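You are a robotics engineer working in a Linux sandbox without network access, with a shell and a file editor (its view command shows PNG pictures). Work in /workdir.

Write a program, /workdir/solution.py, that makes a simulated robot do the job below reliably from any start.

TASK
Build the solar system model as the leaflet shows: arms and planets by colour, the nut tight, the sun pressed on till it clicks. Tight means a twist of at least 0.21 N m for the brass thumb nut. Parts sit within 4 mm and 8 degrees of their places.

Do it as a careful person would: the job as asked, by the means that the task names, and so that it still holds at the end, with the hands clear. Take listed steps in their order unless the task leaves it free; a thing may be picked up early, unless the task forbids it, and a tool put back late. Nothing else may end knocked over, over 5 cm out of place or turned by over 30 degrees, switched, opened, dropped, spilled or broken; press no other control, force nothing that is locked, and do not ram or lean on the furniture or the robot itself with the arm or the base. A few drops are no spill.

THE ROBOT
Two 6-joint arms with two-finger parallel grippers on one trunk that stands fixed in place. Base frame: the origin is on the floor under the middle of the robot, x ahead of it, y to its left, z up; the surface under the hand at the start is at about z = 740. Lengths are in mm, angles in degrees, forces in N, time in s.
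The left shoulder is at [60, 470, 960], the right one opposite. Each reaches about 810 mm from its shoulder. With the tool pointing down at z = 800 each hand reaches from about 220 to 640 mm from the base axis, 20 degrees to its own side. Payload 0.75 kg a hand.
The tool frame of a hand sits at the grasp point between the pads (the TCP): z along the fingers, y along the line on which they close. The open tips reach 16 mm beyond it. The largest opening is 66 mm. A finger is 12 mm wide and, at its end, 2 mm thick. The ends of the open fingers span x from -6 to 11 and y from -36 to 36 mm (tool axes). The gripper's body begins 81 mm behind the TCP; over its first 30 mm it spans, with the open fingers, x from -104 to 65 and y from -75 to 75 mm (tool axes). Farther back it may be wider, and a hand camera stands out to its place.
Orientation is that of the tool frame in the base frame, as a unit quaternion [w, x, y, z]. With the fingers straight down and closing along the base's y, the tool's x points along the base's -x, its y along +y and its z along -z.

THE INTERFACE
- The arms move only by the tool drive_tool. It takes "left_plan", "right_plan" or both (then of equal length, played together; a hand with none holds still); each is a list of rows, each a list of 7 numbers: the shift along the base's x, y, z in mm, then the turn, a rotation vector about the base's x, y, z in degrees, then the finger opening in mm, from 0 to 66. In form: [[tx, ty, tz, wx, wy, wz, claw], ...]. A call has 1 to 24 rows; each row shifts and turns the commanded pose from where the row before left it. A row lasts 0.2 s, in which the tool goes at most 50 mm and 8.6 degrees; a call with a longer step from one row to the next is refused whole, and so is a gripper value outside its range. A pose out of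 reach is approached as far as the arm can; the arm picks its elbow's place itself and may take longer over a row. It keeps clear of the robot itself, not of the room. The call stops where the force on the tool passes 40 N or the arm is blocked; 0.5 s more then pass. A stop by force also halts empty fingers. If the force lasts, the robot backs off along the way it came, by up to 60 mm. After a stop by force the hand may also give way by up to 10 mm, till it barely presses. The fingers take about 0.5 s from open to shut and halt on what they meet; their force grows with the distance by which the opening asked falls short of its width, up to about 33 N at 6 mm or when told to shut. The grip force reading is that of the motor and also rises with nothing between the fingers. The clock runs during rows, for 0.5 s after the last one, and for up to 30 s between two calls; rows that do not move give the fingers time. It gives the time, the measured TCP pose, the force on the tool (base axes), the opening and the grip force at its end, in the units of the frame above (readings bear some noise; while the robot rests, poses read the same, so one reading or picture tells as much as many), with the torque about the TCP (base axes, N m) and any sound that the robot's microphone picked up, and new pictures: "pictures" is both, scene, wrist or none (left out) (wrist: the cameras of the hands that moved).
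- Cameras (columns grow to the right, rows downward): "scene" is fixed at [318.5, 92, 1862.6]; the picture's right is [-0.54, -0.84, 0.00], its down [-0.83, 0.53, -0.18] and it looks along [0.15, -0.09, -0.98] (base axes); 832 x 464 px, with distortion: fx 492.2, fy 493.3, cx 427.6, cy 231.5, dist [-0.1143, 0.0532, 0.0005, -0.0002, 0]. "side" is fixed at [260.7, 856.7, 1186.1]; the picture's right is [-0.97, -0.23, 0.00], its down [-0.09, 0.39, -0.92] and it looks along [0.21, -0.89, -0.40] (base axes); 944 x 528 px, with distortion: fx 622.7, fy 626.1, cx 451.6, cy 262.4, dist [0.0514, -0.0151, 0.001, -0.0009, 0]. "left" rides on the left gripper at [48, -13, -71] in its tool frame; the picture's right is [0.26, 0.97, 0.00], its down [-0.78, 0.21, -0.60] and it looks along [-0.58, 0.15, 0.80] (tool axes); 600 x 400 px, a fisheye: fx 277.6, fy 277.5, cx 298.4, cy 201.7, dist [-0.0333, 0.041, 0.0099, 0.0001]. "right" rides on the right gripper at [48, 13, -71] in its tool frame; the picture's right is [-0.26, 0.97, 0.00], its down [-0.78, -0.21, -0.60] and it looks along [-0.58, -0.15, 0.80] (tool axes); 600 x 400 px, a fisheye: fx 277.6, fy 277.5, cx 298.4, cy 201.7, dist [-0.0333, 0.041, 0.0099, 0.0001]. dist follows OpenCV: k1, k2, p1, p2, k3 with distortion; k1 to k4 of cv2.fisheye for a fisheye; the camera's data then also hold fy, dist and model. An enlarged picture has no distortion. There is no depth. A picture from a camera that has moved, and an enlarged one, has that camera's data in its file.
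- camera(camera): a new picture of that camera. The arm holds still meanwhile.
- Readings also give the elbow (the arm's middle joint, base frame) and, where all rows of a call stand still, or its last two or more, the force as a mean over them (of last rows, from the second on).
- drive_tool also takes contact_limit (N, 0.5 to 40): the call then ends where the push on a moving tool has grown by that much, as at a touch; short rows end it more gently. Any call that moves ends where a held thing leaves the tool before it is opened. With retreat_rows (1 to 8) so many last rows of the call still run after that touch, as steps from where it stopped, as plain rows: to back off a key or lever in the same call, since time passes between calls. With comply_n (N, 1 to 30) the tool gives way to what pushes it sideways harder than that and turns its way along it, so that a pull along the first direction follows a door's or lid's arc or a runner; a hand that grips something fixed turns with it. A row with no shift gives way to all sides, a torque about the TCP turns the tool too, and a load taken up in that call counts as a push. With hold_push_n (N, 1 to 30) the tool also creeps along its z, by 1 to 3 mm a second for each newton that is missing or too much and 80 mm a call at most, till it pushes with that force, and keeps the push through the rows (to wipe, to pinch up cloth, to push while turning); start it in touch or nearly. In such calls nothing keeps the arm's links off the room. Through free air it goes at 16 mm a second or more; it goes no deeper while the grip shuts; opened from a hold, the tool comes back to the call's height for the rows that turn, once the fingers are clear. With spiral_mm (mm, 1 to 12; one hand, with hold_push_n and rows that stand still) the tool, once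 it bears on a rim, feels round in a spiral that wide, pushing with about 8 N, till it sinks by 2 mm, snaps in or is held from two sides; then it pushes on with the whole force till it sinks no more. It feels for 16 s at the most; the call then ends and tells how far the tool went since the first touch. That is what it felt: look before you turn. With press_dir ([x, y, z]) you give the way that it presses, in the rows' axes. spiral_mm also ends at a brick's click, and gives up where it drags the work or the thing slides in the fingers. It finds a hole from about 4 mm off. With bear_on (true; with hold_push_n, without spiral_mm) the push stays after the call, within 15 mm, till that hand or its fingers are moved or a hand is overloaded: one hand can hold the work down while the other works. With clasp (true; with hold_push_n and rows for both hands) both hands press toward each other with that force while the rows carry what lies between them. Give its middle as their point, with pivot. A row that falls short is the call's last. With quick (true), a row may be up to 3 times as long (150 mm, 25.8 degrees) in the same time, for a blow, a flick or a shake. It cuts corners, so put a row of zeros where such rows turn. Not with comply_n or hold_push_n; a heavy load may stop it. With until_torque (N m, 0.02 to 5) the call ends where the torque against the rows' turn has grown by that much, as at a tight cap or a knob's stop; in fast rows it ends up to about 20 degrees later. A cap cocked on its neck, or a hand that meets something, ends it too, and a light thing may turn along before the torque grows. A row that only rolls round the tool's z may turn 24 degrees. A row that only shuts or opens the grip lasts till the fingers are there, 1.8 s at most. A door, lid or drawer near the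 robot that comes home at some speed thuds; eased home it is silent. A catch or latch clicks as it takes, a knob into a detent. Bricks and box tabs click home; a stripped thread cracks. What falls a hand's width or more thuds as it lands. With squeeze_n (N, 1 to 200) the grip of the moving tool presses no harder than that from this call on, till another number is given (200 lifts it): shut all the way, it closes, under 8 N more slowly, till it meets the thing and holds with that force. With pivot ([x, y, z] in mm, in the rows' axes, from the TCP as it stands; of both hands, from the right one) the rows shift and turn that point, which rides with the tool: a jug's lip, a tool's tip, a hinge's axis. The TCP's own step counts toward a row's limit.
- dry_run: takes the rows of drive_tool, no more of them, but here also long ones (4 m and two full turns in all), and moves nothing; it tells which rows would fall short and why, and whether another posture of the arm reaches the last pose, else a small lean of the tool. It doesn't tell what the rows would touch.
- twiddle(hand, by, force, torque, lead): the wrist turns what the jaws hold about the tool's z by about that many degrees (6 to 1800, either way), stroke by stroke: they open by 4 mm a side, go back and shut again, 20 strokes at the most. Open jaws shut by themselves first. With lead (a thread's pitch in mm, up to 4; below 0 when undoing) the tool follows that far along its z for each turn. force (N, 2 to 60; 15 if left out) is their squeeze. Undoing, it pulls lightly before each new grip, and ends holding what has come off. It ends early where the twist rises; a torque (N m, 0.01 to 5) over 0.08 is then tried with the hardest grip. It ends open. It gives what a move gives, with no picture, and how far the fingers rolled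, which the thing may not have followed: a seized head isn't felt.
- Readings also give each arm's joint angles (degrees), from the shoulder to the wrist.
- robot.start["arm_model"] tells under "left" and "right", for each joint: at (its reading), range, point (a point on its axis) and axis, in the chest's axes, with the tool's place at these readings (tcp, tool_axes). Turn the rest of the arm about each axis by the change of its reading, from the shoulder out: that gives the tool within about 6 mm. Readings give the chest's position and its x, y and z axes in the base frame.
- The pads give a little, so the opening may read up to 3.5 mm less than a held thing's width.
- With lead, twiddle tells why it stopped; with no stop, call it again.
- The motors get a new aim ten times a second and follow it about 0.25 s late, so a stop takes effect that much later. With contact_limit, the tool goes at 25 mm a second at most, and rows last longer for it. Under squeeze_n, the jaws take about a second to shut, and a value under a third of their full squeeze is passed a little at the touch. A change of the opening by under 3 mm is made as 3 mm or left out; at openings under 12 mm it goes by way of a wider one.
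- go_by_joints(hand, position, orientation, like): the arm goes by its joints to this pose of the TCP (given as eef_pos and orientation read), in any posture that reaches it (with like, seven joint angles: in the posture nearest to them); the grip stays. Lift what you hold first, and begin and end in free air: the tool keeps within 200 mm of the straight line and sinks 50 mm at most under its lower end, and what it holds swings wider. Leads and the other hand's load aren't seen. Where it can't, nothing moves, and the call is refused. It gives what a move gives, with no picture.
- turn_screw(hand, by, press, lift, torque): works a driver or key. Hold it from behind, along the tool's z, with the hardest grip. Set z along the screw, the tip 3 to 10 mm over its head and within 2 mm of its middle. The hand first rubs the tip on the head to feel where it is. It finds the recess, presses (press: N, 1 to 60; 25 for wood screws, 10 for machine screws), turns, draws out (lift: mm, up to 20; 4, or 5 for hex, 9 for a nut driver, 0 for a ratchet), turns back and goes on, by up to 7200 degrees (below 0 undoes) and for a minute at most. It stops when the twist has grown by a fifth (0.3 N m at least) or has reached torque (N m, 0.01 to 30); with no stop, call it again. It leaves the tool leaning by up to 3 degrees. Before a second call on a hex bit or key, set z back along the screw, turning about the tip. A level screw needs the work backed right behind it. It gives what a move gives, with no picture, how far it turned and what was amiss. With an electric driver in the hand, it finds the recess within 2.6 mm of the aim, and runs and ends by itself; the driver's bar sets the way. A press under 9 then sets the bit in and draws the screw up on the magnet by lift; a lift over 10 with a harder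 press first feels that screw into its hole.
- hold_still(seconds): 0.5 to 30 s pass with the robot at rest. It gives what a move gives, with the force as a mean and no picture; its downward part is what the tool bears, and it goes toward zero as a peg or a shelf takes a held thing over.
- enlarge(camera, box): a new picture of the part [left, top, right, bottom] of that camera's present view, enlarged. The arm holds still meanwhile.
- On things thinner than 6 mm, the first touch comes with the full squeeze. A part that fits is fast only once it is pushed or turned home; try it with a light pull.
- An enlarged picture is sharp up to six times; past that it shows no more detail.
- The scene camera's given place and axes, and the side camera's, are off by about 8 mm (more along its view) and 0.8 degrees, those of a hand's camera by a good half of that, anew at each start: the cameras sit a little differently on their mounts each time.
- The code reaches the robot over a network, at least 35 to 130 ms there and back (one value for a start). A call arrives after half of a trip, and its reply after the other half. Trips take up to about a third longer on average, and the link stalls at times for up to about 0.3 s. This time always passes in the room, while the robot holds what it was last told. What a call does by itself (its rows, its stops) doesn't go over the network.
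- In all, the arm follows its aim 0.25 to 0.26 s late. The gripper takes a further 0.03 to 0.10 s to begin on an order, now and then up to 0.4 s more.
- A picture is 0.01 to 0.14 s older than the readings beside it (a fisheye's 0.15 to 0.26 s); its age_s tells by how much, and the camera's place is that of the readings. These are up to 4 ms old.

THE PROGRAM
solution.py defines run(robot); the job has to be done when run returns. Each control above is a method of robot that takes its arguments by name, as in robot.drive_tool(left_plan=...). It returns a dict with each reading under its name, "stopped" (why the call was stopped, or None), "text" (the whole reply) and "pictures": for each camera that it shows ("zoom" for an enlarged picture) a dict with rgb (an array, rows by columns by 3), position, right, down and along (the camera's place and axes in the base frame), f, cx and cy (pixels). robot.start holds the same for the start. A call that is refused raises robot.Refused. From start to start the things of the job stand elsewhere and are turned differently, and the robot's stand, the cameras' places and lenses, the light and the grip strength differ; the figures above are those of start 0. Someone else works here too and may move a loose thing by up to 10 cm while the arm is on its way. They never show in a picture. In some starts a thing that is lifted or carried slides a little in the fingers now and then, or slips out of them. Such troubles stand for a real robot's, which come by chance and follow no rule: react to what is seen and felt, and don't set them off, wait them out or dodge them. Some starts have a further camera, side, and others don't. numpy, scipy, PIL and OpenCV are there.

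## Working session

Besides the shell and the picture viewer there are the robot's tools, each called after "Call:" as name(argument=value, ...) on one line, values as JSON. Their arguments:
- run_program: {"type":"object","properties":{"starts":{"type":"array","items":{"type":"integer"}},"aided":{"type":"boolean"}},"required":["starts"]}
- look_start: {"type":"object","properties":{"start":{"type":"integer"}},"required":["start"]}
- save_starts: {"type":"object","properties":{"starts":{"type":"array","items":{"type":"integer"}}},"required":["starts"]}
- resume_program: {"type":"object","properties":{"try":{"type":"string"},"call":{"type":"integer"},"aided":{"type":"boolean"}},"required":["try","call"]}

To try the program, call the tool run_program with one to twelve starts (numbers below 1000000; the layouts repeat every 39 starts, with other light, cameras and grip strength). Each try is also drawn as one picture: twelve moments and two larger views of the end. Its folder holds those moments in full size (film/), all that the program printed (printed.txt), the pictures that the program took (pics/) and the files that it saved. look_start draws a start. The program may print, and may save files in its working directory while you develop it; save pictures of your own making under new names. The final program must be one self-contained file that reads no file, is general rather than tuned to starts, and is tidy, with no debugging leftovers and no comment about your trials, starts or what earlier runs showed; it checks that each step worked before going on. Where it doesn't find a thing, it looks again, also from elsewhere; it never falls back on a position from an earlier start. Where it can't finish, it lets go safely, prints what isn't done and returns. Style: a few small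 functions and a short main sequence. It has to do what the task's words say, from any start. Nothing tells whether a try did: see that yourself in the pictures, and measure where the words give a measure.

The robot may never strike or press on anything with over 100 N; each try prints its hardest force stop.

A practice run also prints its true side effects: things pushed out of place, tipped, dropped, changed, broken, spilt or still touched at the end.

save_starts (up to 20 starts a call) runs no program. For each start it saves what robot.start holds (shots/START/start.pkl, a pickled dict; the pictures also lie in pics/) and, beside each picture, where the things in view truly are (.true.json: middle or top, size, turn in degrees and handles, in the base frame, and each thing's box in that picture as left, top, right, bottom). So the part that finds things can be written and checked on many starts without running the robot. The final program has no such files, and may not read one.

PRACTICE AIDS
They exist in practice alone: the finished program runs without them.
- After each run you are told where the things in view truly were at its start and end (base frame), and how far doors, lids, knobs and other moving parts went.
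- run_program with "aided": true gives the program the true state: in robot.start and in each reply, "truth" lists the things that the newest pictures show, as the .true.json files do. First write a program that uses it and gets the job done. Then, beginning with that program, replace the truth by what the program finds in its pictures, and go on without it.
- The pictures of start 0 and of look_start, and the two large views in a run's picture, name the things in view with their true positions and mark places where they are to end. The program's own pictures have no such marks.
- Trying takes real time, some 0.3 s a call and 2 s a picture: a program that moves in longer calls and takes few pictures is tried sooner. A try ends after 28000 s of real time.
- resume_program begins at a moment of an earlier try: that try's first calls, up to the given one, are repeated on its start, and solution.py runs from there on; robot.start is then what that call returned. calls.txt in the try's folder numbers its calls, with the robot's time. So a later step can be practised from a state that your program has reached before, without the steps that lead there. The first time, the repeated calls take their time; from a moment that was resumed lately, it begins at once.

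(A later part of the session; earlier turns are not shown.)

View /workdir/tmp/m.png

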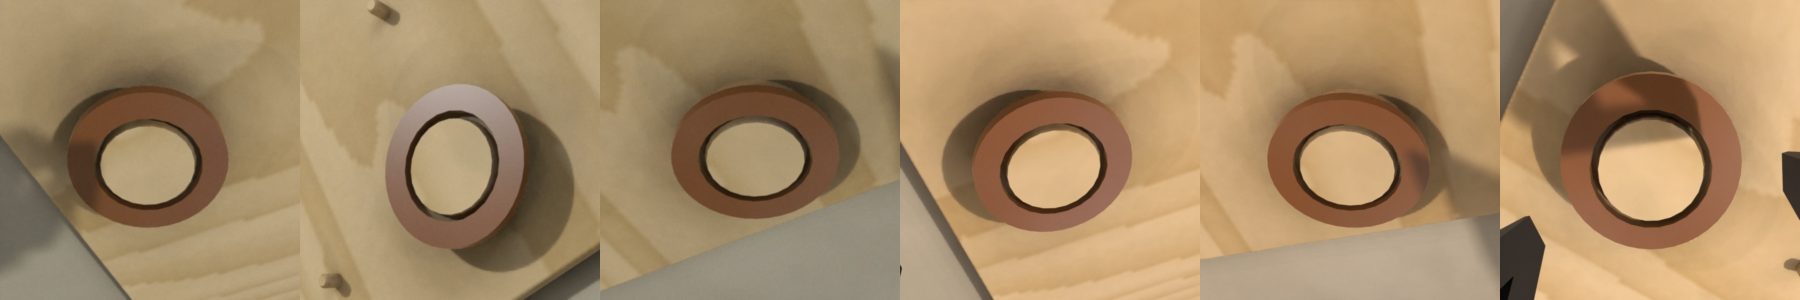

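```bash
cd /workdir && cat src/a_math.py src/c_fit.py src/d_find.py
```

```text
import contextlib
import copy
from collections import namedtuple

import cv2
import numpy as np
from scipy.linalg import block_diag
from scipy.ndimage import gaussian_filter
from scipy.spatial import ConvexHull
from scipy.spatial.distance import cdist
from scipy.spatial.transform import Rotation

# ---------------------------------------------------------------- geometry
X, Y, Z = np.eye(3)


def unit(v):
    v = np.asarray(v, float)
    return v / np.maximum(np.linalg.norm(v, axis=-1, keepdims=True), 1e-9)


def norm(v):
    return float(np.linalg.norm(v))


def rot(v):
    """Rotation matrix of a rotation vector in degrees."""
    return cv2.Rodrigues(np.radians(np.asarray(v, float)))[0]


def rotvec(R):
    return Rotation.from_matrix(R[:3, :3]).as_rotvec(degrees=True)


def pose(p=(0, 0, 0), R=np.eye(3)):
    T = np.eye(4)
    T[:3, :3], T[:3, 3] = R, p
    return T


def poses(p, R):
    """Many poses at once."""
    T = np.tile(np.eye(4), (len(R), 1, 1))
    T[:, :3, :3], T[:, :3, 3] = R, p
    return T


def turn(v):
    return pose(R=rot(v))


def inv(T):
    return pose(-T[:3, :3].T @ T[:3, 3], T[:3, :3].T)


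def at(T, points):
    return np.asarray(points, float) @ T[:3, :3].T + T[:3, 3]


def axes(z, x):
    """Right-handed frame with this z axis and its x axis as near to x as can be."""
    z = unit(z)
    y = unit(np.cross(z, x))
    return np.stack(np.broadcast_arrays(np.cross(y, z), y, z), -1)


def heading(degrees):
    return np.array([np.cos(np.radians(degrees)), np.sin(np.radians(degrees)), 0.])


def bearing(v):
    return float(np.degrees(np.arctan2(v[1], v[0])))


def angle(a, b):
    return np.degrees(np.arccos(np.clip((unit(a) * unit(b)).sum(-1), -1, 1)))


def wrap(degrees):
    return (degrees + 180.) % 360. - 180.


def nudge(T, d):
    """T shifted by d[:3] and turned about its own origin by d[3:], both in the outer frame's axes."""
    return pose(T[:3, 3] + d[:3], rot(d[3:6]) @ T[:3, :3])


def gap_between(A, B):
    """The nudge that takes pose A to pose B."""
    return np.r_[B[:3, 3] - A[:3, 3], rotvec(B[:3, :3] @ A[:3, :3].T)]


# ---------------------------------------------------------------- kinematics
SIDE = {'left': -1, 'right': 1}
UPPER, FORE, HAND, ELBOW_SET = 305.9, 300., 199.6, 11.31
Q_LOW = np.array([-120, -95, 22, -165, 10, -171.])
Q_HIGH = np.array([120, 68, 150, 165, 122, 171.])


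def shoulder(hand):
    return np.array([60., -470. * SIDE[hand], 960.])


def links(hand, q, flaws=[np.eye(4)] * 6):
    """The frames of the six joints and of the tool; flaws shift and turn each joint out of its place."""
    s, T, frames = SIDE[hand], pose(shoulder(hand)), []
    turns = (s * q[0] * Z, (q[1] + ELBOW_SET) * Y, (q[2] - ELBOW_SET) * Y, s * q[3] * Z, q[4] * Y, s * q[5] * Z)
    for flaw, turned, length in zip(flaws, turns, (0, UPPER, FORE, 0, 0, HAND)):
        frames.append(T @ flaw @ turn(turned))
        T = frames[-1] @ pose(length * Z)
    return frames + [T]


def forward(hand, q):
    return links(hand, q)[-1]


def inverse(hand, T):
    """Joint angles for tool poses, with the elbow up and the wrist not flipped; the arm is stretched for those out of reach."""
    s = SIDE[hand]
    x, y, z = np.moveaxis(T[..., :3, 3] - HAND * T[..., :3, 2] - shoulder(hand), -1, 0)
    c = np.clip((x * x + y * y + z * z - UPPER ** 2 - FORE ** 2) / (2 * UPPER * FORE), -1, 1)
    swing, bend = np.arctan2(y, x), np.arccos(c)
    lift = np.arctan2(np.hypot(x, y), z) - np.arctan2(FORE * np.sin(bend), UPPER + FORE * c)
    back = Rotation.from_euler('zy', -np.stack([swing, lift + bend], -1).reshape(-1, 2)).as_matrix()
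    M = back.reshape(T[..., :3, :3].shape) @ T[..., :3, :3]
    q = [s * swing, lift, bend, s * np.arctan2(M[..., 1, 2], M[..., 0, 2]), np.arccos(np.clip(M[..., 2, 2], -1, 1)),
         s * np.arctan2(M[..., 2, 1], -M[..., 2, 0])]
    return np.degrees(np.stack(q, -1)) + [0, -ELBOW_SET, ELBOW_SET, 0, 0, 0]


def strain(q):
    """How awkward postures are: the nearer a joint is to its limit the more, and infinitely so beyond it."""
    room = np.minimum(q - Q_LOW, Q_HIGH - q)
    return np.where(room.min(-1) > 0, 2 * np.exp(-np.abs(room) / 9).sum(-1), np.inf)


# ---------------------------------------------------------------- fitting a part to its edges
def edge_score(near, far, a, b):
    """How well the colour cells on the two sides of a place speak for an edge between the paints a and b."""
    a, b = a[:, None], b[:, None]
    contrast = np.maximum(BELIEF[a, near] - BELIEF[a, far], BELIEF[b, far] - BELIEF[b, near])
    crease = np.where(a == UNKNOWN, .6, np.minimum(BELIEF[a, near], BELIEF[a, far]))
    return np.clip(.15 + np.where(a == b, .75 * crease, 1.5 * contrast), .1, 1)


def scan(view, uv, n, a, b, reach):
    """Along each normal, the offsets and strengths of the three likeliest places of its edge."""
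    s = np.arange(-reach - 3, reach + 4.)
    line = uv[:, None] + s[:, None] * n[:, None]
    side = (n @ [[0, 1], [-1, 0]])[:, None]
    c = sum(sample(view.rgb, line + k * side) for k in (-1.5, 0, 1.5)) / 3
    step = np.linalg.norm(c[:, 2:] - c[:, :-2], axis=2)
    before, here, after = step[:, 1:-3], step[:, 2:-2], step[:, 3:-1]
    offset = s[3:-3] + np.clip((before - after) / np.minimum(2 * (before - 2 * here + after), -1e-6), -.5, .5)
    strength = here ** 2 / (here ** 2 + (5 + .05 * c[:, 3:-3].mean(2)) ** 2) * ((here >= before) & (here > after))
    cells = view.cell(line)
    strength = strength * edge_score(cells[:, :-6], cells[:, 6:], a, b) * view.inside(line[:, 3:-3])
    best = np.argsort(-strength, axis=1)[:, :3]
    return np.take_along_axis(offset, best, 1), np.take_along_axis(strength, best, 1)


def slide(view, solids, T, hiders, reach):
    """T shifted across the line of sight to where the outline matches best, within reach (mm)."""
    P, uv, n, a, b = outline(view, solids, T, hiders, 12.)
    if len(P) < 8:
        return T, 0.
    middle = at(T, P.mean(0))
    distance = norm(middle - view.T[:3, 3])
    radius = reach * view.f[0] / distance
    step = max(2., radius / 16)
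    g = np.arange(-int(radius / step), int(radius / step) + 1) * step
    shifts = np.array([(u, v) for u in g for v in g if np.hypot(u, v) <= radius])
    image = cv2.GaussianBlur(view.rgb, (0, 0), step / 2)
    places = uv[:, None] + shifts
    near, far = (sample(image, places + s * step * n[:, None]) for s in (-1, 1))
    d = np.linalg.norm(far - near, axis=2)
    score = d / (d + 10 + .1 * (near + far).mean(2)) * edge_score(*(view.cell(places + s * step * n[:, None]) for s in (-1, 1)), a, b) * view.inside(places)
    score = score.mean(0) * (1 - .15 * (shifts ** 2).sum(1) / radius ** 2)
    ray = view.rays(view.pixels(middle) + shifts[score.argmax()])
    return pose(T[:3, 3] + view.T[:3, 3] + distance * ray - middle, T[:3, :3]), float(score.max())


def matches(view, solids, T, hiders, reach):
    """A part's edges near pose T in a view: the offsets and strengths of the picture's edges beside them,
    and how each moves with a nudge of the pose and with a shift of the picture."""
    P, uv, n, a, b = outline(view, solids, T, hiders)
    moves = [((view.pixels(at(nudge(T, d), P)) - uv) * n).sum(1) / .01 for d in .01 * np.eye(6)]
    return (*scan(view, uv, n, a, b, reach), np.column_stack(moves), n)


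def fit(views, solids, T, prior, hiders=(), reaches=(10, 7, 4, 3), about=None):
    """The pose near T that lays a part's outline on the edges in the views, each of which may be off by its slack.
    prior is the covariance of the pose about T. Returns the pose, its covariance, the share of the outline found,
    and the views as shifted."""
    about, size = T if about is None else about, 6 + 2 * len(views)
    slack = [view.slack * view.f[0] / norm(view.T[:3, 3] - T[:3, 3]) for view in views]
    stiffness = np.linalg.inv(block_diag(prior, np.diag(np.repeat(slack, 2) ** 2)))
    shift = np.zeros((len(views), 2))
    for reach in reaches:
        seen = [matches(view.shifted(s), solids, T, hiders, reach) for view, s in zip(views, shift)]
        offset, strength, moves = (np.vstack([m[i] for m in seen]) for i in range(3))
        J, step = np.hstack([moves, block_diag(*[m[3] for m in seen])]), np.zeros(size)
        pull = stiffness @ np.r_[gap_between(T, about), -shift.ravel()]
        for sigma in np.maximum(reach / np.array([1.5, 2, 2, 3, 3, 4, 4]), 1):
            w = strength * np.exp(-.5 * ((offset - (J @ step)[:, None]) / sigma) ** 2)
            w /= (w.sum(1, keepdims=True) + .12) * (sigma ** 2 + 5)
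            H = stiffness + (J.T * w.sum(1)) @ J
            step = np.linalg.solve(H, pull + J.T @ (w * offset).sum(1))
        T, shift = nudge(T, step), shift + step[6:].reshape(-1, 2)
    found = (strength * np.exp(-.5 * ((offset - (J @ step)[:, None]) / 1.5) ** 2)).max(1)
    return T, np.linalg.inv(H)[:6, :6], found.sum() / (len(found) + 3), [v.shifted(s) for v, s in zip(views, shift)]


def spread(mm, degrees):
    return np.diag(np.r_[np.broadcast_to(mm, 3), np.broadcast_to(degrees, 3)] ** 2.)


# ---------------------------------------------------------------- finding a part anywhere in a picture
Match = namedtuple('Match', 'T score plain', defaults=[True])  # a pose, how well it fits, and whether a ball's stem shows plainly
WAYS = unit([(np.sqrt(1 - z * z) * np.cos(2.4 * i), np.sqrt(1 - z * z) * np.sin(2.4 * i), z) for i, z in enumerate(np.linspace(-1, 1, 2500))])


def cloud(solids, low, high, n):
    """n random points whose distance from the surface of the solids lies between low (inside) and high (outside)."""
    points = np.vstack([at(s.T, RANDOM.uniform(-1, 1, (int(12 * n * s.half.max() ** .5), 3)) * (s.half + max(high, 0)))
                        for s in solids])
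    depth = np.min([s.distance(points) for s in solids], 0)
    return RANDOM.permutation(points[(depth > low) & (depth < high)])[:n]


def glance(views, part, guesses):
    """A quick score for each of many poses: the part's paints inside it, none around it, and resting on the table."""
    points = np.einsum('nij,kj->nki', guesses[:, :3, :3], np.vstack([part.core, part.halo])) + guesses[:, None, :3, 3]
    paints = np.r_[part.core_paints, [PAINT[part.colour]] * len(part.halo)]
    weights = np.r_[np.full(len(part.core), 1 / len(part.core)), np.full(len(part.halo), -.5 / len(part.halo))]
    score = 0.
    for view in views:
        uv = view.pixels(points)
        score = score + (BELIEF[paints, view.cell(uv)] * view.inside(uv)) @ weights / len(views)
    lowest = points[:, :len(part.core), 2].min(1) - TABLE
    return score - .01 * np.maximum(-lowest - 2, 0) - .001 * np.maximum(lowest - 14, 0)


def spots(view, part, where, count):
    """Places on the table's level under each patch of the part's colour that is of a likely size."""
    count, label, stats, middles = cv2.connectedComponentsWithStats((BELIEF[PAINT[part.colour]][view.cells] > .5).view(np.uint8))
    places = view.on_level(middles, TABLE + 20)
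    area = stats[:, 4] * (np.linalg.norm(places - view.T[:3, 3], axis=1) / view.f[0]) ** 2 / part.area
    likely = np.abs(np.log(area + 1e-9)) + 9 * ~where(places)
    return [RANDOM.choice(np.argwhere(label == i)[:, ::-1], 600) for i in np.argsort(likely)[:count] if i and likely[i] < 2.3]


def seeds(view, part, pixels):
    """Random resting poses of the part that each cover one of the pixels: on the table or a board, or less often higher up."""
    n = len(pixels)
    R = Rotation.from_rotvec(RANDOM.uniform(0, 2 * np.pi, (n, 1)) * Z).as_matrix() @ RANDOM.choice(part.rests, n)
    core = np.einsum('nij,kj->nki', R, part.core[part.core_paints == PAINT[part.colour]])
    point = core[np.arange(n), RANDOM.integers(0, core.shape[1], n)]
    height = TABLE + RANDOM.uniform(1, RANDOM.choice([13, 13, 28, 55], n)) + point[:, 2] - core[..., 2].min(1)
    return poses(view.on_level(pixels, height[:, None]) - point, R)


def distinct(part, guesses, scores, count, apart=15):
    """The best-scoring poses that differ from one another."""
    marks = np.einsum('nij,kj->nki', guesses[:, :3, :3], part.marks) + guesses[:, None, :3, 3]
    chosen, scores = [], scores.copy()
    while len(chosen) < count and scores.max() > -1:
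        chosen.append(scores.argmax())
        scores[np.linalg.norm(marks - marks[chosen[-1]], axis=2).max(1) < apart] = -1
    return guesses[chosen]


def climb(views, part, guesses):
    """Each pose improved by random steps of falling size; returns the poses and their scores."""
    n, tries = len(guesses), 30
    for size in (1, 1, .7, .7, .5, .5, .35, .25):
        step = RANDOM.normal(0, size, (n, tries, 6)) * (RANDOM.random((n, tries, 6)) < .5) * (np.arange(tries) > 0)[:, None]
        turns = Rotation.from_rotvec((step[..., 3:] * part.wobble).reshape(-1, 3), degrees=True).as_matrix()
        trial = np.repeat(guesses @ pose(part.middle), tries, 0)
        trial[:, :3, 3] += 4 * step[..., :3].reshape(-1, 3)
        trial[:, :3, :3] = trial[:, :3, :3] @ turns
        trial = trial @ pose(-part.middle)
        scores = glance(views, part, trial).reshape(n, tries)
        guesses = trial.reshape(n, tries, 4, 4)[np.arange(n), scores.argmax(1)]
    return guesses, scores.max(1)


def overlap(views, part, T, hiders=()):
    """How well the part's paints in the views cover its drawing at pose T and no more, from 0 to 1."""
    both, either = 0., 1e-6
    for view in views:
        uv = view.pixels(at(T, part.halo))
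        low, high = uv.min(0), uv.max(0)
        low, high = low - .15 * (high - low).max(), high + .15 * (high - low).max()
        grid = np.stack(np.meshgrid(*np.linspace(low, high, 60).T), -1).reshape(-1, 2)
        grid = grid[view.inside(grid)]
        if len(grid):
            world = placed(part.solids, T) + list(hiders) + view.hiders
            first, _, normals = cast(world, view.T[:3, 3], view.rays(grid))
            paints, cells = paints_seen(world, first, normals), view.cell(grid)
            own = (first < len(part.solids)) & (paints != UNKNOWN)
            both += BELIEF[paints[own], cells[own]].sum()
            either += own.sum() + (BELIEF[PAINT[part.colour], cells[first < 0]] ** 2).sum()
    return both / either


def about_middle(part, T, mm, degrees):
    """Covariance of a pose that may be off by so much at the part's middle, and turned about it."""
    J = np.eye(6)
    J[:3, 3:] = np.radians(np.cross(np.eye(3), T[:3, :3] @ part.middle))
    return J @ spread(mm, degrees) @ J.T


def reaches(views, T, mm):
    """How many pixels far to look for edges in each round of a fit that may begin so many mm off."""
    first = np.clip(max(mm * v.f[0] / norm(v.T[:3, 3] - T[:3, 3]) for v in views), 4, 24)
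    return np.geomspace(first, 3, 3 + int(first / 6)).round()


def refine(views, part, T, prior, hiders=(), reach=2.):
    """The part's outline fitted to the views from within reach (mm)."""
    T, _, share, views = fit(views, part.solids, T, prior, hiders, reaches(views, T, reach))
    return Match(T, share * overlap(views, part, T, hiders))


def edge_field(view, blur):
    """A view's edges as vectors at twice the angle of their normals, each as long as the edge is plain."""
    across, down = (cv2.Sobel(np.log(view.rgb + 25), -1, i, 1 - i) for i in (1, 0))
    xx, xy, yy = (across * across).sum(2), (across * down).sum(2), (down * down).sum(2)
    return cv2.GaussianBlur(np.dstack([xx - yy, 2 * xy]) / (xx + yy + .025)[..., None], (0, 0), blur)


def stem_signs(view, part, centre, ways, hiders):
    """For each way in which a ball's stem may point, how well a view shows it there: edges along its sides and round its end,
    its colour where it stands out from the ball, and its dark bore."""
    radius, stem, eye = part.solids[0].half[0], part.solids[1].half[0], view.T[:3, 3]
    ends, scale = centre - part.foot[2] * ways, view.f[0] / norm(centre - eye)
    side, open_end = unit(np.cross(ways, eye - ends)), (ways * unit(eye - ends)).sum(1) > .3
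    t = np.radians(np.arange(0, 360, 30))[:, None, None]
    out = np.cos(t) * np.cross(side, ways) + np.sin(t) * side
    axis = np.array([ends - back * ways for back in (1.5, 4.5, 7.5, 10.5)])

    def seen(points):
        rays, far = unit(points - eye), np.linalg.norm(points - eye, axis=-1)
        depth = cast([part.solids[0].moved(pose(centre)), *hiders, *view.hiders], eye, rays.reshape(-1, 3))[1]
        uv = view.pixels(points)
        return uv, (depth.reshape(far.shape) > far - 1.5) & view.inside(uv), np.linalg.norm(np.cross(rays, centre - eye), axis=-1) - radius

    points = np.vstack([ends + stem * out, axis + stem * side, axis - stem * side])
    uv, shows, off_ball = seen(points)
    d = (view.pixels(points + np.vstack([np.cross(ways, out), [ways] * 8])) - uv) / scale
    field = sample(edge_field(view, .55 * scale), uv)
    edges = (field[..., 0] * (d[..., 1] ** 2 - d[..., 0] ** 2) - 2 * field[..., 1] * d[..., 0] * d[..., 1]) - .05
    signs = (edges * shows * (np.abs(off_ball) > 1.2)).sum(0)
    uv, shows, off_ball = seen(np.vstack([axis + stem / 2 * side, axis - stem / 2 * side]))
    colour = (1.5 * np.sqrt(BELIEF[PAINT[part.colour], view.cell(uv)]) - 1) * (.3 if PAINT[part.colour] in PALE else 1)
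    signs += (colour * shows * (off_ball > 1)).sum(0)
    uv, shows, _ = seen(np.vstack([[ends], ends + .75 * stem * out[::3]]))
    light = np.log(sample(view.rgb, uv).sum(-1) + 30)
    return signs + 6 * np.clip(light[1:].min(0) - light[0] - .15, -.5, .5) * (open_end & shows.all(0))


def aim_stem(views, part, match, hiders, expected=None):
    """A ball's match, turned so that its stem points the way that the views show; the pose expected gets the benefit of a doubt."""
    if not part.stemmed:
        return match
    T = match.T
    shifted = fit(views, part.solids, T, spread(.01, .01), hiders, (3,))[3]
    signs = sum(stem_signs(view, part, T[:3, 3], WAYS, hiders) for view in shifted)
    odds = signs - 2 * np.maximum(TABLE - T[2, 3] + part.foot[2] * WAYS[:, 2], 0)
    if expected is not None:
        odds += 4 * np.exp(-(angle(WAYS, -expected[:3, 2]) / 18) ** 2)
    best = odds.argmax()
    lead = min(signs[best], odds[best] - odds[angle(WAYS, WAYS[best]) > 25].max())
    if lead <= 2 and expected is not None:
        best = (odds - 99 * (angle(WAYS, -expected[:3, 2]) > 25)).argmax()
    off = angle(WAYS[best], -T[:3, 2])
    note('stem', part.name, signs[best], lead, off)
    if off > 5:
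        T = nudge(T, np.r_[0, 0, 0, off * unit(np.cross(WAYS[best], T[:3, 2]))])
        match = refine(views, part, T, about_middle(part, T, 1, 4), hiders, 1.)
    return match._replace(plain=lead > 2)


def variants(views, part, T, hiders):
    """The likeliest poses that leave the part's main solid where it is, told by its lesser solids."""
    guesses = T @ pose(part.middle) @ part.spins @ pose(-part.middle)
    lesser = part.solids[0].distance(part.core) > 1
    points = (np.einsum('nij,kj->nki', guesses[:, :3, :3], part.core[lesser]) + guesses[:, None, :3, 3]).reshape(-1, 3)
    paints, scores = np.tile(part.core_paints[lesser], len(guesses)), -.3 * np.maximum(TABLE - 3 - points[:, 2], 0)
    for view in views:
        eye, uv = view.T[:3, 3], view.pixels(points)
        first, depth, _ = cast(placed(part.solids[:1], T) + list(hiders) + view.hiders, eye, unit(points - eye))
        shows = (depth > np.linalg.norm(points - eye, axis=1)) & ((first != 0) | (paints != PAINT[part.colour]))
        scores += (BELIEF[paints, view.cell(uv)] - .35) * shows * view.inside(uv)
    scores = scores.reshape(len(guesses), -1).sum(1) / (20 * len(views)) + .03 * guesses[:, 2, 2]
    return distinct(part, guesses, np.maximum(scores, -.99), 3)


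def best_fits(views, part, guesses, hiders, count=2):
    """The best pose of the part near each of so many of the likeliest guesses, with its score; the best comes first."""
    guesses, scores = climb(views, part, distinct(part, guesses, glance(views, part, guesses), 5 * count, 25))
    found = []
    for T in distinct(part, guesses, scores, count, 25):
        T = fit(views, part.solids[:1], T, about_middle(part, T, 4, 12), hiders, reaches(views, T, 3.))[0]
        found.append(max((refine(views, part, T, about_middle(part, T, 3, 15), hiders) for T in variants(views, part, T, hiders)),
                         key=lambda match: match.score))
    return sorted(found, key=lambda match: -match.score)


def find(views, part, where, hiders=(), count=2):
    """The likeliest poses of a part in the views among the places allowed."""
    guesses = [seeds(view, part, pixels) for view in views for pixels in spots(view, part, where, count + 3)]
    return best_fits(views, part, np.vstack(guesses), hiders, count) if guesses else []


def track(views, part, T, prior, hiders=()):
    """The pose of a part that is thought to be at T, but may have slid or turned by much more than the prior says."""
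    near = refine(views, part, T, prior, hiders, 3.)
    guesses = np.array([nudge(T, step) for step in RANDOM.multivariate_normal(np.zeros(6), 25 * prior, 800)])
    far = best_fits(views, part, guesses, hiders)[0]
    return far if far.score > 1.2 * near.score + .02 else near
```

```bash
cd /workdir && cat src/b_vision.py; cat devlib.py | tail -50; cat sub.py; cat lg; cat mk; cat py
```

```text
# ---------------------------------------------------------------- pictures
class View:
    """A picture with its lens and the pose T of its camera (x right, y down, z along the view)."""

    def __init__(self, picture, cast=np.zeros(2)):
        self.rgb = cv2.GaussianBlur(picture['rgb'].astype(np.float32), (0, 0), .9)
        self.cast = white_balance(self.rgb, cast)
        self.cells = belief_columns(self.rgb, self.cast)
        self.size = np.array(self.rgb.shape[1::-1])
        self.f = np.array([picture['f'], picture.get('fy', picture['f'])])
        self.c = np.array([picture['cx'], picture['cy']])
        self.lens, self.k = picture.get('model'), picture.get('dist')
        self.T = self.told = pose(picture['position'], axes(picture['along'], picture['right']))
        self.hiders, self.slack = [], .7

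    def shifted(self, pixels):
        view = copy.copy(self)
        view.c = self.c + pixels
        return view

    def behind(self, solids):
        view = copy.copy(self)
        view.hiders = self.hiders + solids
        return view

    def pixels(self, points):
        p = at(inv(self.T), points)
        xy = p[..., :2] / np.maximum(p[..., 2:], 1.)
        r = np.maximum(np.linalg.norm(xy, axis=-1, keepdims=True), 1e-9)
        return xy * self._bend(r) / r * self.f + self.c

    def rays(self, pixels):
        xy = (np.asarray(pixels, float) - self.c) / self.f
        r = np.maximum(np.linalg.norm(xy, axis=-1, keepdims=True), 1e-9)
        table = np.tan(np.linspace(0, 1.45, 400))
        xy = xy / r * (np.interp(r, self._bend(table), table) if self.lens else r)
        return unit(np.concatenate([xy, np.ones_like(r)], -1)) @ self.T[:3, :3].T

    def _bend(self, r):
        if self.lens == 'fisheye':
            t = np.arctan(r)
            return t * (1 + sum(k * t ** (2 * i + 2) for i, k in enumerate(self.k)))
        if self.lens:
            s = np.minimum(r, 1.2) ** 2
            return r * (1 + self.k[0] * s + self.k[1] * s * s)
        return r

    def on_level(self, pixels, z):
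        d = self.rays(pixels)
        return self.T[:3, 3] + d * (z - self.T[2, 3]) / np.minimum(d[..., 2:], -1e-3)

    def cell(self, pixels):
        u, v = np.moveaxis(np.clip(pixels + .5, 0, self.size - 1).astype(int), -1, 0)
        return self.cells[v, u]

    def inside(self, pixels, margin=2):
        return ((pixels > margin) & (pixels < self.size - 1 - margin)).all(-1)


def sample(image, pixels):
    """Values of an image at an array of sub-pixel places."""
    flat = pixels.reshape(-1, 2).astype(np.float32)
    padded = np.pad(flat, ((0, 1024 - len(flat) % 1024), (0, 0))).reshape(-1, 1024, 2)
    out = cv2.remap(image, padded, None, cv2.INTER_LINEAR, borderMode=cv2.BORDER_REPLICATE)
    return out.reshape(-1, *image.shape[2:])[:len(flat)].reshape(pixels.shape[:-1] + image.shape[2:])


# ---------------------------------------------------------------- solids
class Solid:
    """A box, an upright cylinder or a ball, with its half sizes, in the frame T of a part."""

    def __init__(self, kind, T, half, colour):
        self.kind, self.T, self.half, self.colour = kind, T, np.array(half, float), colour

    def moved(self, T):
        solid = copy.copy(self)
        solid.T = T @ self.T
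        return solid

    def hit(self, eye, rays):
        """Distance to the first hit of each ray (inf for a miss), and the surface normal there."""
        o, d, h = at(inv(self.T), eye), rays @ self.T[:3, :3], self.half
        d = np.where(np.abs(d) < 1e-9, 1e-9, d)
        near, far = np.minimum((-h - o) / d, (h - o) / d), np.maximum((-h - o) / d, (h - o) / d)
        curved = {'box': 0, 'rod': 2, 'ball': 3}[self.kind]
        if curved:
            a, b = (d[:, :curved] ** 2).sum(1), d[:, :curved] @ o[:curved]
            square = b * b - a * (o[:curved] @ o[:curved] - h[0] ** 2)
            root = np.sqrt(np.maximum(square, 0))
            near[:, :curved] = np.where(square > 0, (-b - root) / a, 1e9)[:, None]
            far[:, :curved] = ((-b + root) / a)[:, None]
        t, face = near.max(1), near.argmax(1)
        normal = -np.sign(d) * np.eye(3)[face]
        if curved:
            radial = (o + d * t[:, None]) * (np.arange(3) < curved) / h[0]
            normal = np.where((face < curved)[:, None], radial, normal)
        return np.where((t < far.min(1)) & (t > 0), t, np.inf), normal @ self.T[:3, :3].T

    def distance(self, points):
        p = np.abs(at(inv(self.T), points))
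        if self.kind == 'ball':
            return np.linalg.norm(p, axis=-1) - self.half[0]
        if self.kind == 'rod':
            p = np.stack([np.hypot(p[..., 0], p[..., 1]), p[..., 2]], -1)
        out = p - self.half[-p.shape[-1]:]
        return np.linalg.norm(np.maximum(out, 0), axis=-1) + np.minimum(out.max(-1), 0)

    def edges(self, eye, step):
        """Points and tangents, about a step apart, on all lines that may show as edges from the eye."""
        o, h = at(inv(self.T), eye), self.half
        lines, circles = [], []
        if self.kind == 'box':
            for i in range(3):
                a, b, c = np.roll(np.diag(h), -i, 0)
                lines += [(s * b + t * c, a) for s in (-1, 1) for t in (-1, 1) if h[i] > .2 and (h[2] > .2 or i == 2 or (s, t)[1 - i] > 0)]
        elif self.kind == 'rod':
            circles = [(s * h[2] * Z, h[0], np.eye(3)) for s in ((-1, 1) if h[2] > .2 else (1,))]
            if h[2] > .2 and norm(o[:2]) > 1.1 * h[0]:
                spread = np.degrees(np.arccos(h[0] / norm(o[:2])))
                lines = [(h[0] * heading(bearing(o) + s * spread), h[2] * Z) for s in (-1, 1)]
        elif norm(o) > h[0]:
            k = (h[0] / norm(o)) ** 2
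            circles = [(o * k, h[0] * np.sqrt(1 - k), axes(o, [.3, .5, .8]))]
        P, D = [np.zeros((0, 3))], [np.zeros((0, 3))]
        for middle, reach in lines:
            n = int(np.clip(2 * norm(reach) / step, 2, 40))
            P.append(middle + ((np.arange(n) + 1.) / (n + 1) * 2 - 1)[:, None] * reach)
            D.append(np.tile(unit(reach), (n, 1)))
        for middle, radius, R in circles:
            t = np.linspace(0, 2 * np.pi, int(np.clip(6.3 * radius / step, 10, 90)), endpoint=False)[:, None]
            P.append(middle + radius * (np.cos(t) * R[:, 0] + np.sin(t) * R[:, 1]))
            D.append(np.cos(t) * R[:, 1] - np.sin(t) * R[:, 0])
        return at(self.T, np.vstack(P)), np.vstack(D) @ self.T[:3, :3].T


class Hull(Solid):
    """The convex hull of some corners."""

    def __init__(self, corners, colour):
        middle = corners.mean(0)
        super().__init__('hull', pose(middle), np.abs(corners - middle).max(0), colour)
        planes = np.unique(ConvexHull(corners - middle).equations.round(4), axis=0)
        self.normals, self.offsets = planes[:, :3], planes[:, 3]

    def hit(self, eye, rays):
        slope = rays @ self.T[:3, :3] @ self.normals.T + 1e-12
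        t = -(self.normals @ at(inv(self.T), eye) + self.offsets) / slope
        near, far = np.where(slope < 0, t, -np.inf), np.where(slope > 0, t, np.inf).min(1)
        t = near.max(1)
        return np.where((t < far) & (t > 0), t, np.inf), self.normals[near.argmax(1)] @ self.T[:3, :3].T

    def distance(self, points):
        return (at(inv(self.T), points) @ self.normals.T + self.offsets).max(-1)


class Room:
    """Solids to keep clear of."""

    def __init__(self, solids):
        self.solids = [s for s in solids if s.half[2] > .2]
        self.middles = np.array([s.T[:3, 3] for s in self.solids])
        self.bounds = np.array([norm(s.half) for s in self.solids])

    def clearance(self, points, radii, far):
        """The least distance between the solids and balls about the points; told up to far."""
        near = cdist(self.middles, points) - radii - self.bounds[:, None] < far
        return min([far] + [(self.solids[i].distance(points[near[i]]) - radii[near[i]]).min() for i in np.flatnonzero(near.any(1))])


def box(low, high, colour, T=np.eye(4)):
    low, high = np.array(low, float), np.array(high, float)
    return Solid('box', T @ pose((low + high) / 2), (high - low) / 2, colour)


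def rod(radius, z0, z1, colour, x=0., y=0.):
    return Solid('rod', pose([x, y, (z0 + z1) / 2]), [radius, radius, (z1 - z0) / 2], colour)


def ball(radius, z, colour):
    return Solid('ball', pose([0, 0, z]), [radius] * 3, colour)


def placed(solids, T):
    return [s.moved(T) for s in solids]


def cast(solids, eye, rays):
    """Which solid each ray meets first (-1 for none), how far off, and the normal there."""
    first, depth, normals = np.full(len(rays), -1), np.full(len(rays), np.inf), rays.copy()
    for i, solid in enumerate(solids):
        offset = solid.T[:3, 3] - eye
        near = np.flatnonzero(offset @ offset - (rays @ offset) ** 2 < solid.half @ solid.half)
        if len(near):
            t, normal = solid.hit(eye, rays[near])
            nearer = t < depth[near]
            first[near[nearer]], depth[near[nearer]], normals[near[nearer]] = i, t[nearer], normal[nearer]
    return first, depth, normals


def paints_seen(solids, first, normals):
    """The paints that rays meet. Grey and white take the colour of the light from the table where they do not face up."""
    paints = np.array([PAINT[s.colour] for s in solids] + [UNKNOWN])[first]
    return np.where(np.isin(paints, PALE) & (normals[:, 2] < .45), UNKNOWN, paints)


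def outline(view, solids, T, hiders=(), spacing=7.):
    """The edges of a part at pose T that show in a view: points in the part's frame, their pixels,
    normals in the picture, and the colours on the near and the far side of each normal."""
    eye, world = view.T[:3, 3], placed(solids, T)
    found = [s.edges(eye, spacing * norm(s.T[:3, 3] - eye) / view.f[0]) for s in world]
    P, D = (np.vstack([f[i] for f in found]) for i in (0, 1))
    owner = np.repeat(np.arange(len(world)), [len(f[0]) for f in found])
    uv = view.pixels(P)
    along = view.pixels(P + .1 * D) - uv
    keep = view.inside(uv, 4) & ((P - eye) @ view.T[:3, 2] > 20)
    keep &= np.linalg.norm(along, axis=1) > .025 * view.f[0] / np.linalg.norm(P - eye, axis=1)
    P, uv, owner, n = P[keep], uv[keep], owner[keep], unit(along[keep]) @ [[0, 1], [-1, 0]]
    world = world + list(hiders) + view.hiders
    reach = np.linalg.norm(P - eye, axis=1)
    (i, di, ni), (j, dj, nj) = (cast(world, eye, view.rays(uv + s * .6 * n)) for s in (-1, 1))
    di, dj = np.minimum(di, 1e5), np.minimum(dj, 1e5)
    slack = 1.5 + 4 * reach / view.f[0]
    own = ((i == owner) | (j == owner)) & (np.minimum(di, dj) > reach - slack - 2)
    a, b = paints_seen(world, i, ni), paints_seen(world, j, nj)
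    colours = np.array([s.colour for s in world] + [''])
    differ = (colours[i] != colours[j]) | ((ni * nj).sum(1) < .7) | (np.abs(di - dj) > 2 * slack + 2)
    keep = own & differ
    return at(inv(T), P[keep]), uv[keep], n[keep], a[keep], b[keep]
import glob,pickle,sys,time
for _f in sorted(glob.glob('/workdir/src/[a-y]_*.py')): exec(compile(open(_f).read(),_f,'exec'))
from mont import mont
np.set_printoptions(precision=2,suppress=True,linewidth=200)
def draw(view,items,img=None,scale=1):
    img=np.clip(view.rgb[...,::-1],0,255).astype(np.uint8).copy() if img is None else img
    if scale!=1: img=cv2.resize(img,None,fx=scale,fy=scale,interpolation=cv2.INTER_CUBIC)
    for solids,T,col in items:
        P,uv,n,a,b=outline(view,solids,T,spacing=5/scale)[:5]
        for p in (uv+.5)*scale-.5: cv2.circle(img,(int(round(p[0])),int(round(p[1]))),0 if scale<2 else 1,col,-1)
    return img
def load(f): return pickle.load(open(f,'rb'))
def tpose(st,h):
    q=st[h+'_orientation']; return pose(st[h+'_eef_pos'],Rotation.from_quat([*q[1:],q[0]]).as_matrix())
def getview(run,n):
    d=load(f'/workdir/runs/{run}/v{n:03d}.pkl'); v=View.__new__(View); v.__dict__=d
    v.rgb=cv2.imdecode(d['rgb'],1)[...,::-1].astype(np.float32); v.cells=belief_columns(v.rgb,v.cast)
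    hs=[]
    for s in d['hiders']:
        o=(Hull if s['kind']=='hull' else Solid).__new__(Hull if s['kind']=='hull' else Solid); o.__dict__=s; hs.append(o)
    v.hiders=hs; return v
def label(im,t): cv2.putText(im,str(t),(5,28),0,1,(0,255,0),2); return im
def note(*a): print(*a)
def save(*a): pass
def keep(*a): pass
def brief(x): return f"({x.hand.name} c{x.cost:.1f} p{x.grasp.point.round()} w{x.grasp.width} z{x.grasp.G[:3,2].round(1)} lean{-1 if x.T is None else int(angle((x.T @ x.grasp.G)[:3, 2], -Z))} o{x.opening})"
def offline(run,tag):
    class R: pass
    r=R(); d=load(f'/workdir/runs/{run}/state_{tag}.pkl'); r.start={'time':0,**{h+k:v for h in SIDE for k,v in (('_eef_pos',Z),('_orientation',[1,0,0,0]))}}; b=Bench(r)
    b.edge=d['edge']; b.space=d.get('space'); b.site=d.get('site'); al={**b.parts,**{h.name:h for h in b.hands},None:None}
    for x,l in zip(b.boards,d.get('boards',[])): x.local=l
    for h,q in zip(b.hands,d['q']):
        fl,h.cast,h.opening,held=d['hands'][h.name]; h.set_flaws(fl); h.held=al[held]; T=forward(h.name,q)
        r.start.update({h.name+'_joint angles':np.insert(q,2,0),h.name+'_eef_pos':T[:3,3],h.name+'_orientation':np.roll(Rotation.from_matrix(T[:3,:3]).as_quat(),1),h.name+'_finger_gap':h.opening})
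    for n,(c,l,g) in d['parts'].items(): p=b.parts[n]; p.carrier,p.local,p.grasp=al[c],l,Grasp(*g) if g else None
    return b
def sub(p,*pairs):
    p='/workdir/'+p if '.' in p else __import__('glob').glob(f'/workdir/src/{p}*')[0]
    s=open(p).read()
    for a,b in zip(pairs[::2],pairs[1::2]):
        assert s.count(a)==1,(p,a,s.count(a))
        s=s.replace(a,b)
    open(p,'w').write(s)
def fn(p,name,new):
    """replace (or with new='' delete) a top-level or method def"""
    import re
    p='/workdir/'+p if '.' in p else __import__('glob').glob(f'/workdir/src/{p}*')[0]
    L=open(p).read().split('\n'); i=[k for k,l in enumerate(L) if re.match(r'\s*(def|class) '+name+r'\b',l)]
    assert len(i)==1,(p,name,i); i=i[0]; ind=len(L[i])-len(L[i].lstrip()); j=i+1
    while j<len(L) and (not L[j].strip() or len(L[j])-len(L[j].lstrip())>ind): j+=1
    if new:
        while not L[j-1].strip(): j-=1
    L[i:j]=new.strip('\n').split('\n') if new else []
    open(p,'w').write('\n'.join(L).rstrip('\n')+'\n')
#!/bin/bash
# lg [run] [grep -v pattern]
cd /workdir; d=$(ls -d runs/* | tail -1); [ -n "$1" ] && d=$(ls -d runs/*$1* | tail -1); echo $d
grep -Ev "\] pic |None stops so far|^ +[~^]+$|^    |in run$|in experiment$${2:+|$2}" $d/log.txt | sed -E 's/^\[[0-9]+ c([0-9]+) t([0-9]+)\]/\2/; s/ +/ /g; s/\[ /[/g; s/-0\. /0 /g; s/([0-9])\. /\1 /g; s/array//g; s/File "solution.py", //' | cut -c1-${W:-230} | tail -${N:-200}
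#!/bin/bash
cd /workdir; cat src/[a-y]_*.py dev.py $1 > solution.py; python3 -m py_compile solution.py
#!/bin/sh
PYTHONPATH="$PYTHONPATH:/workdir" OMP_NUM_THREADS=1 OPENBLAS_NUM_THREADS=1 exec python3 "$@"
```

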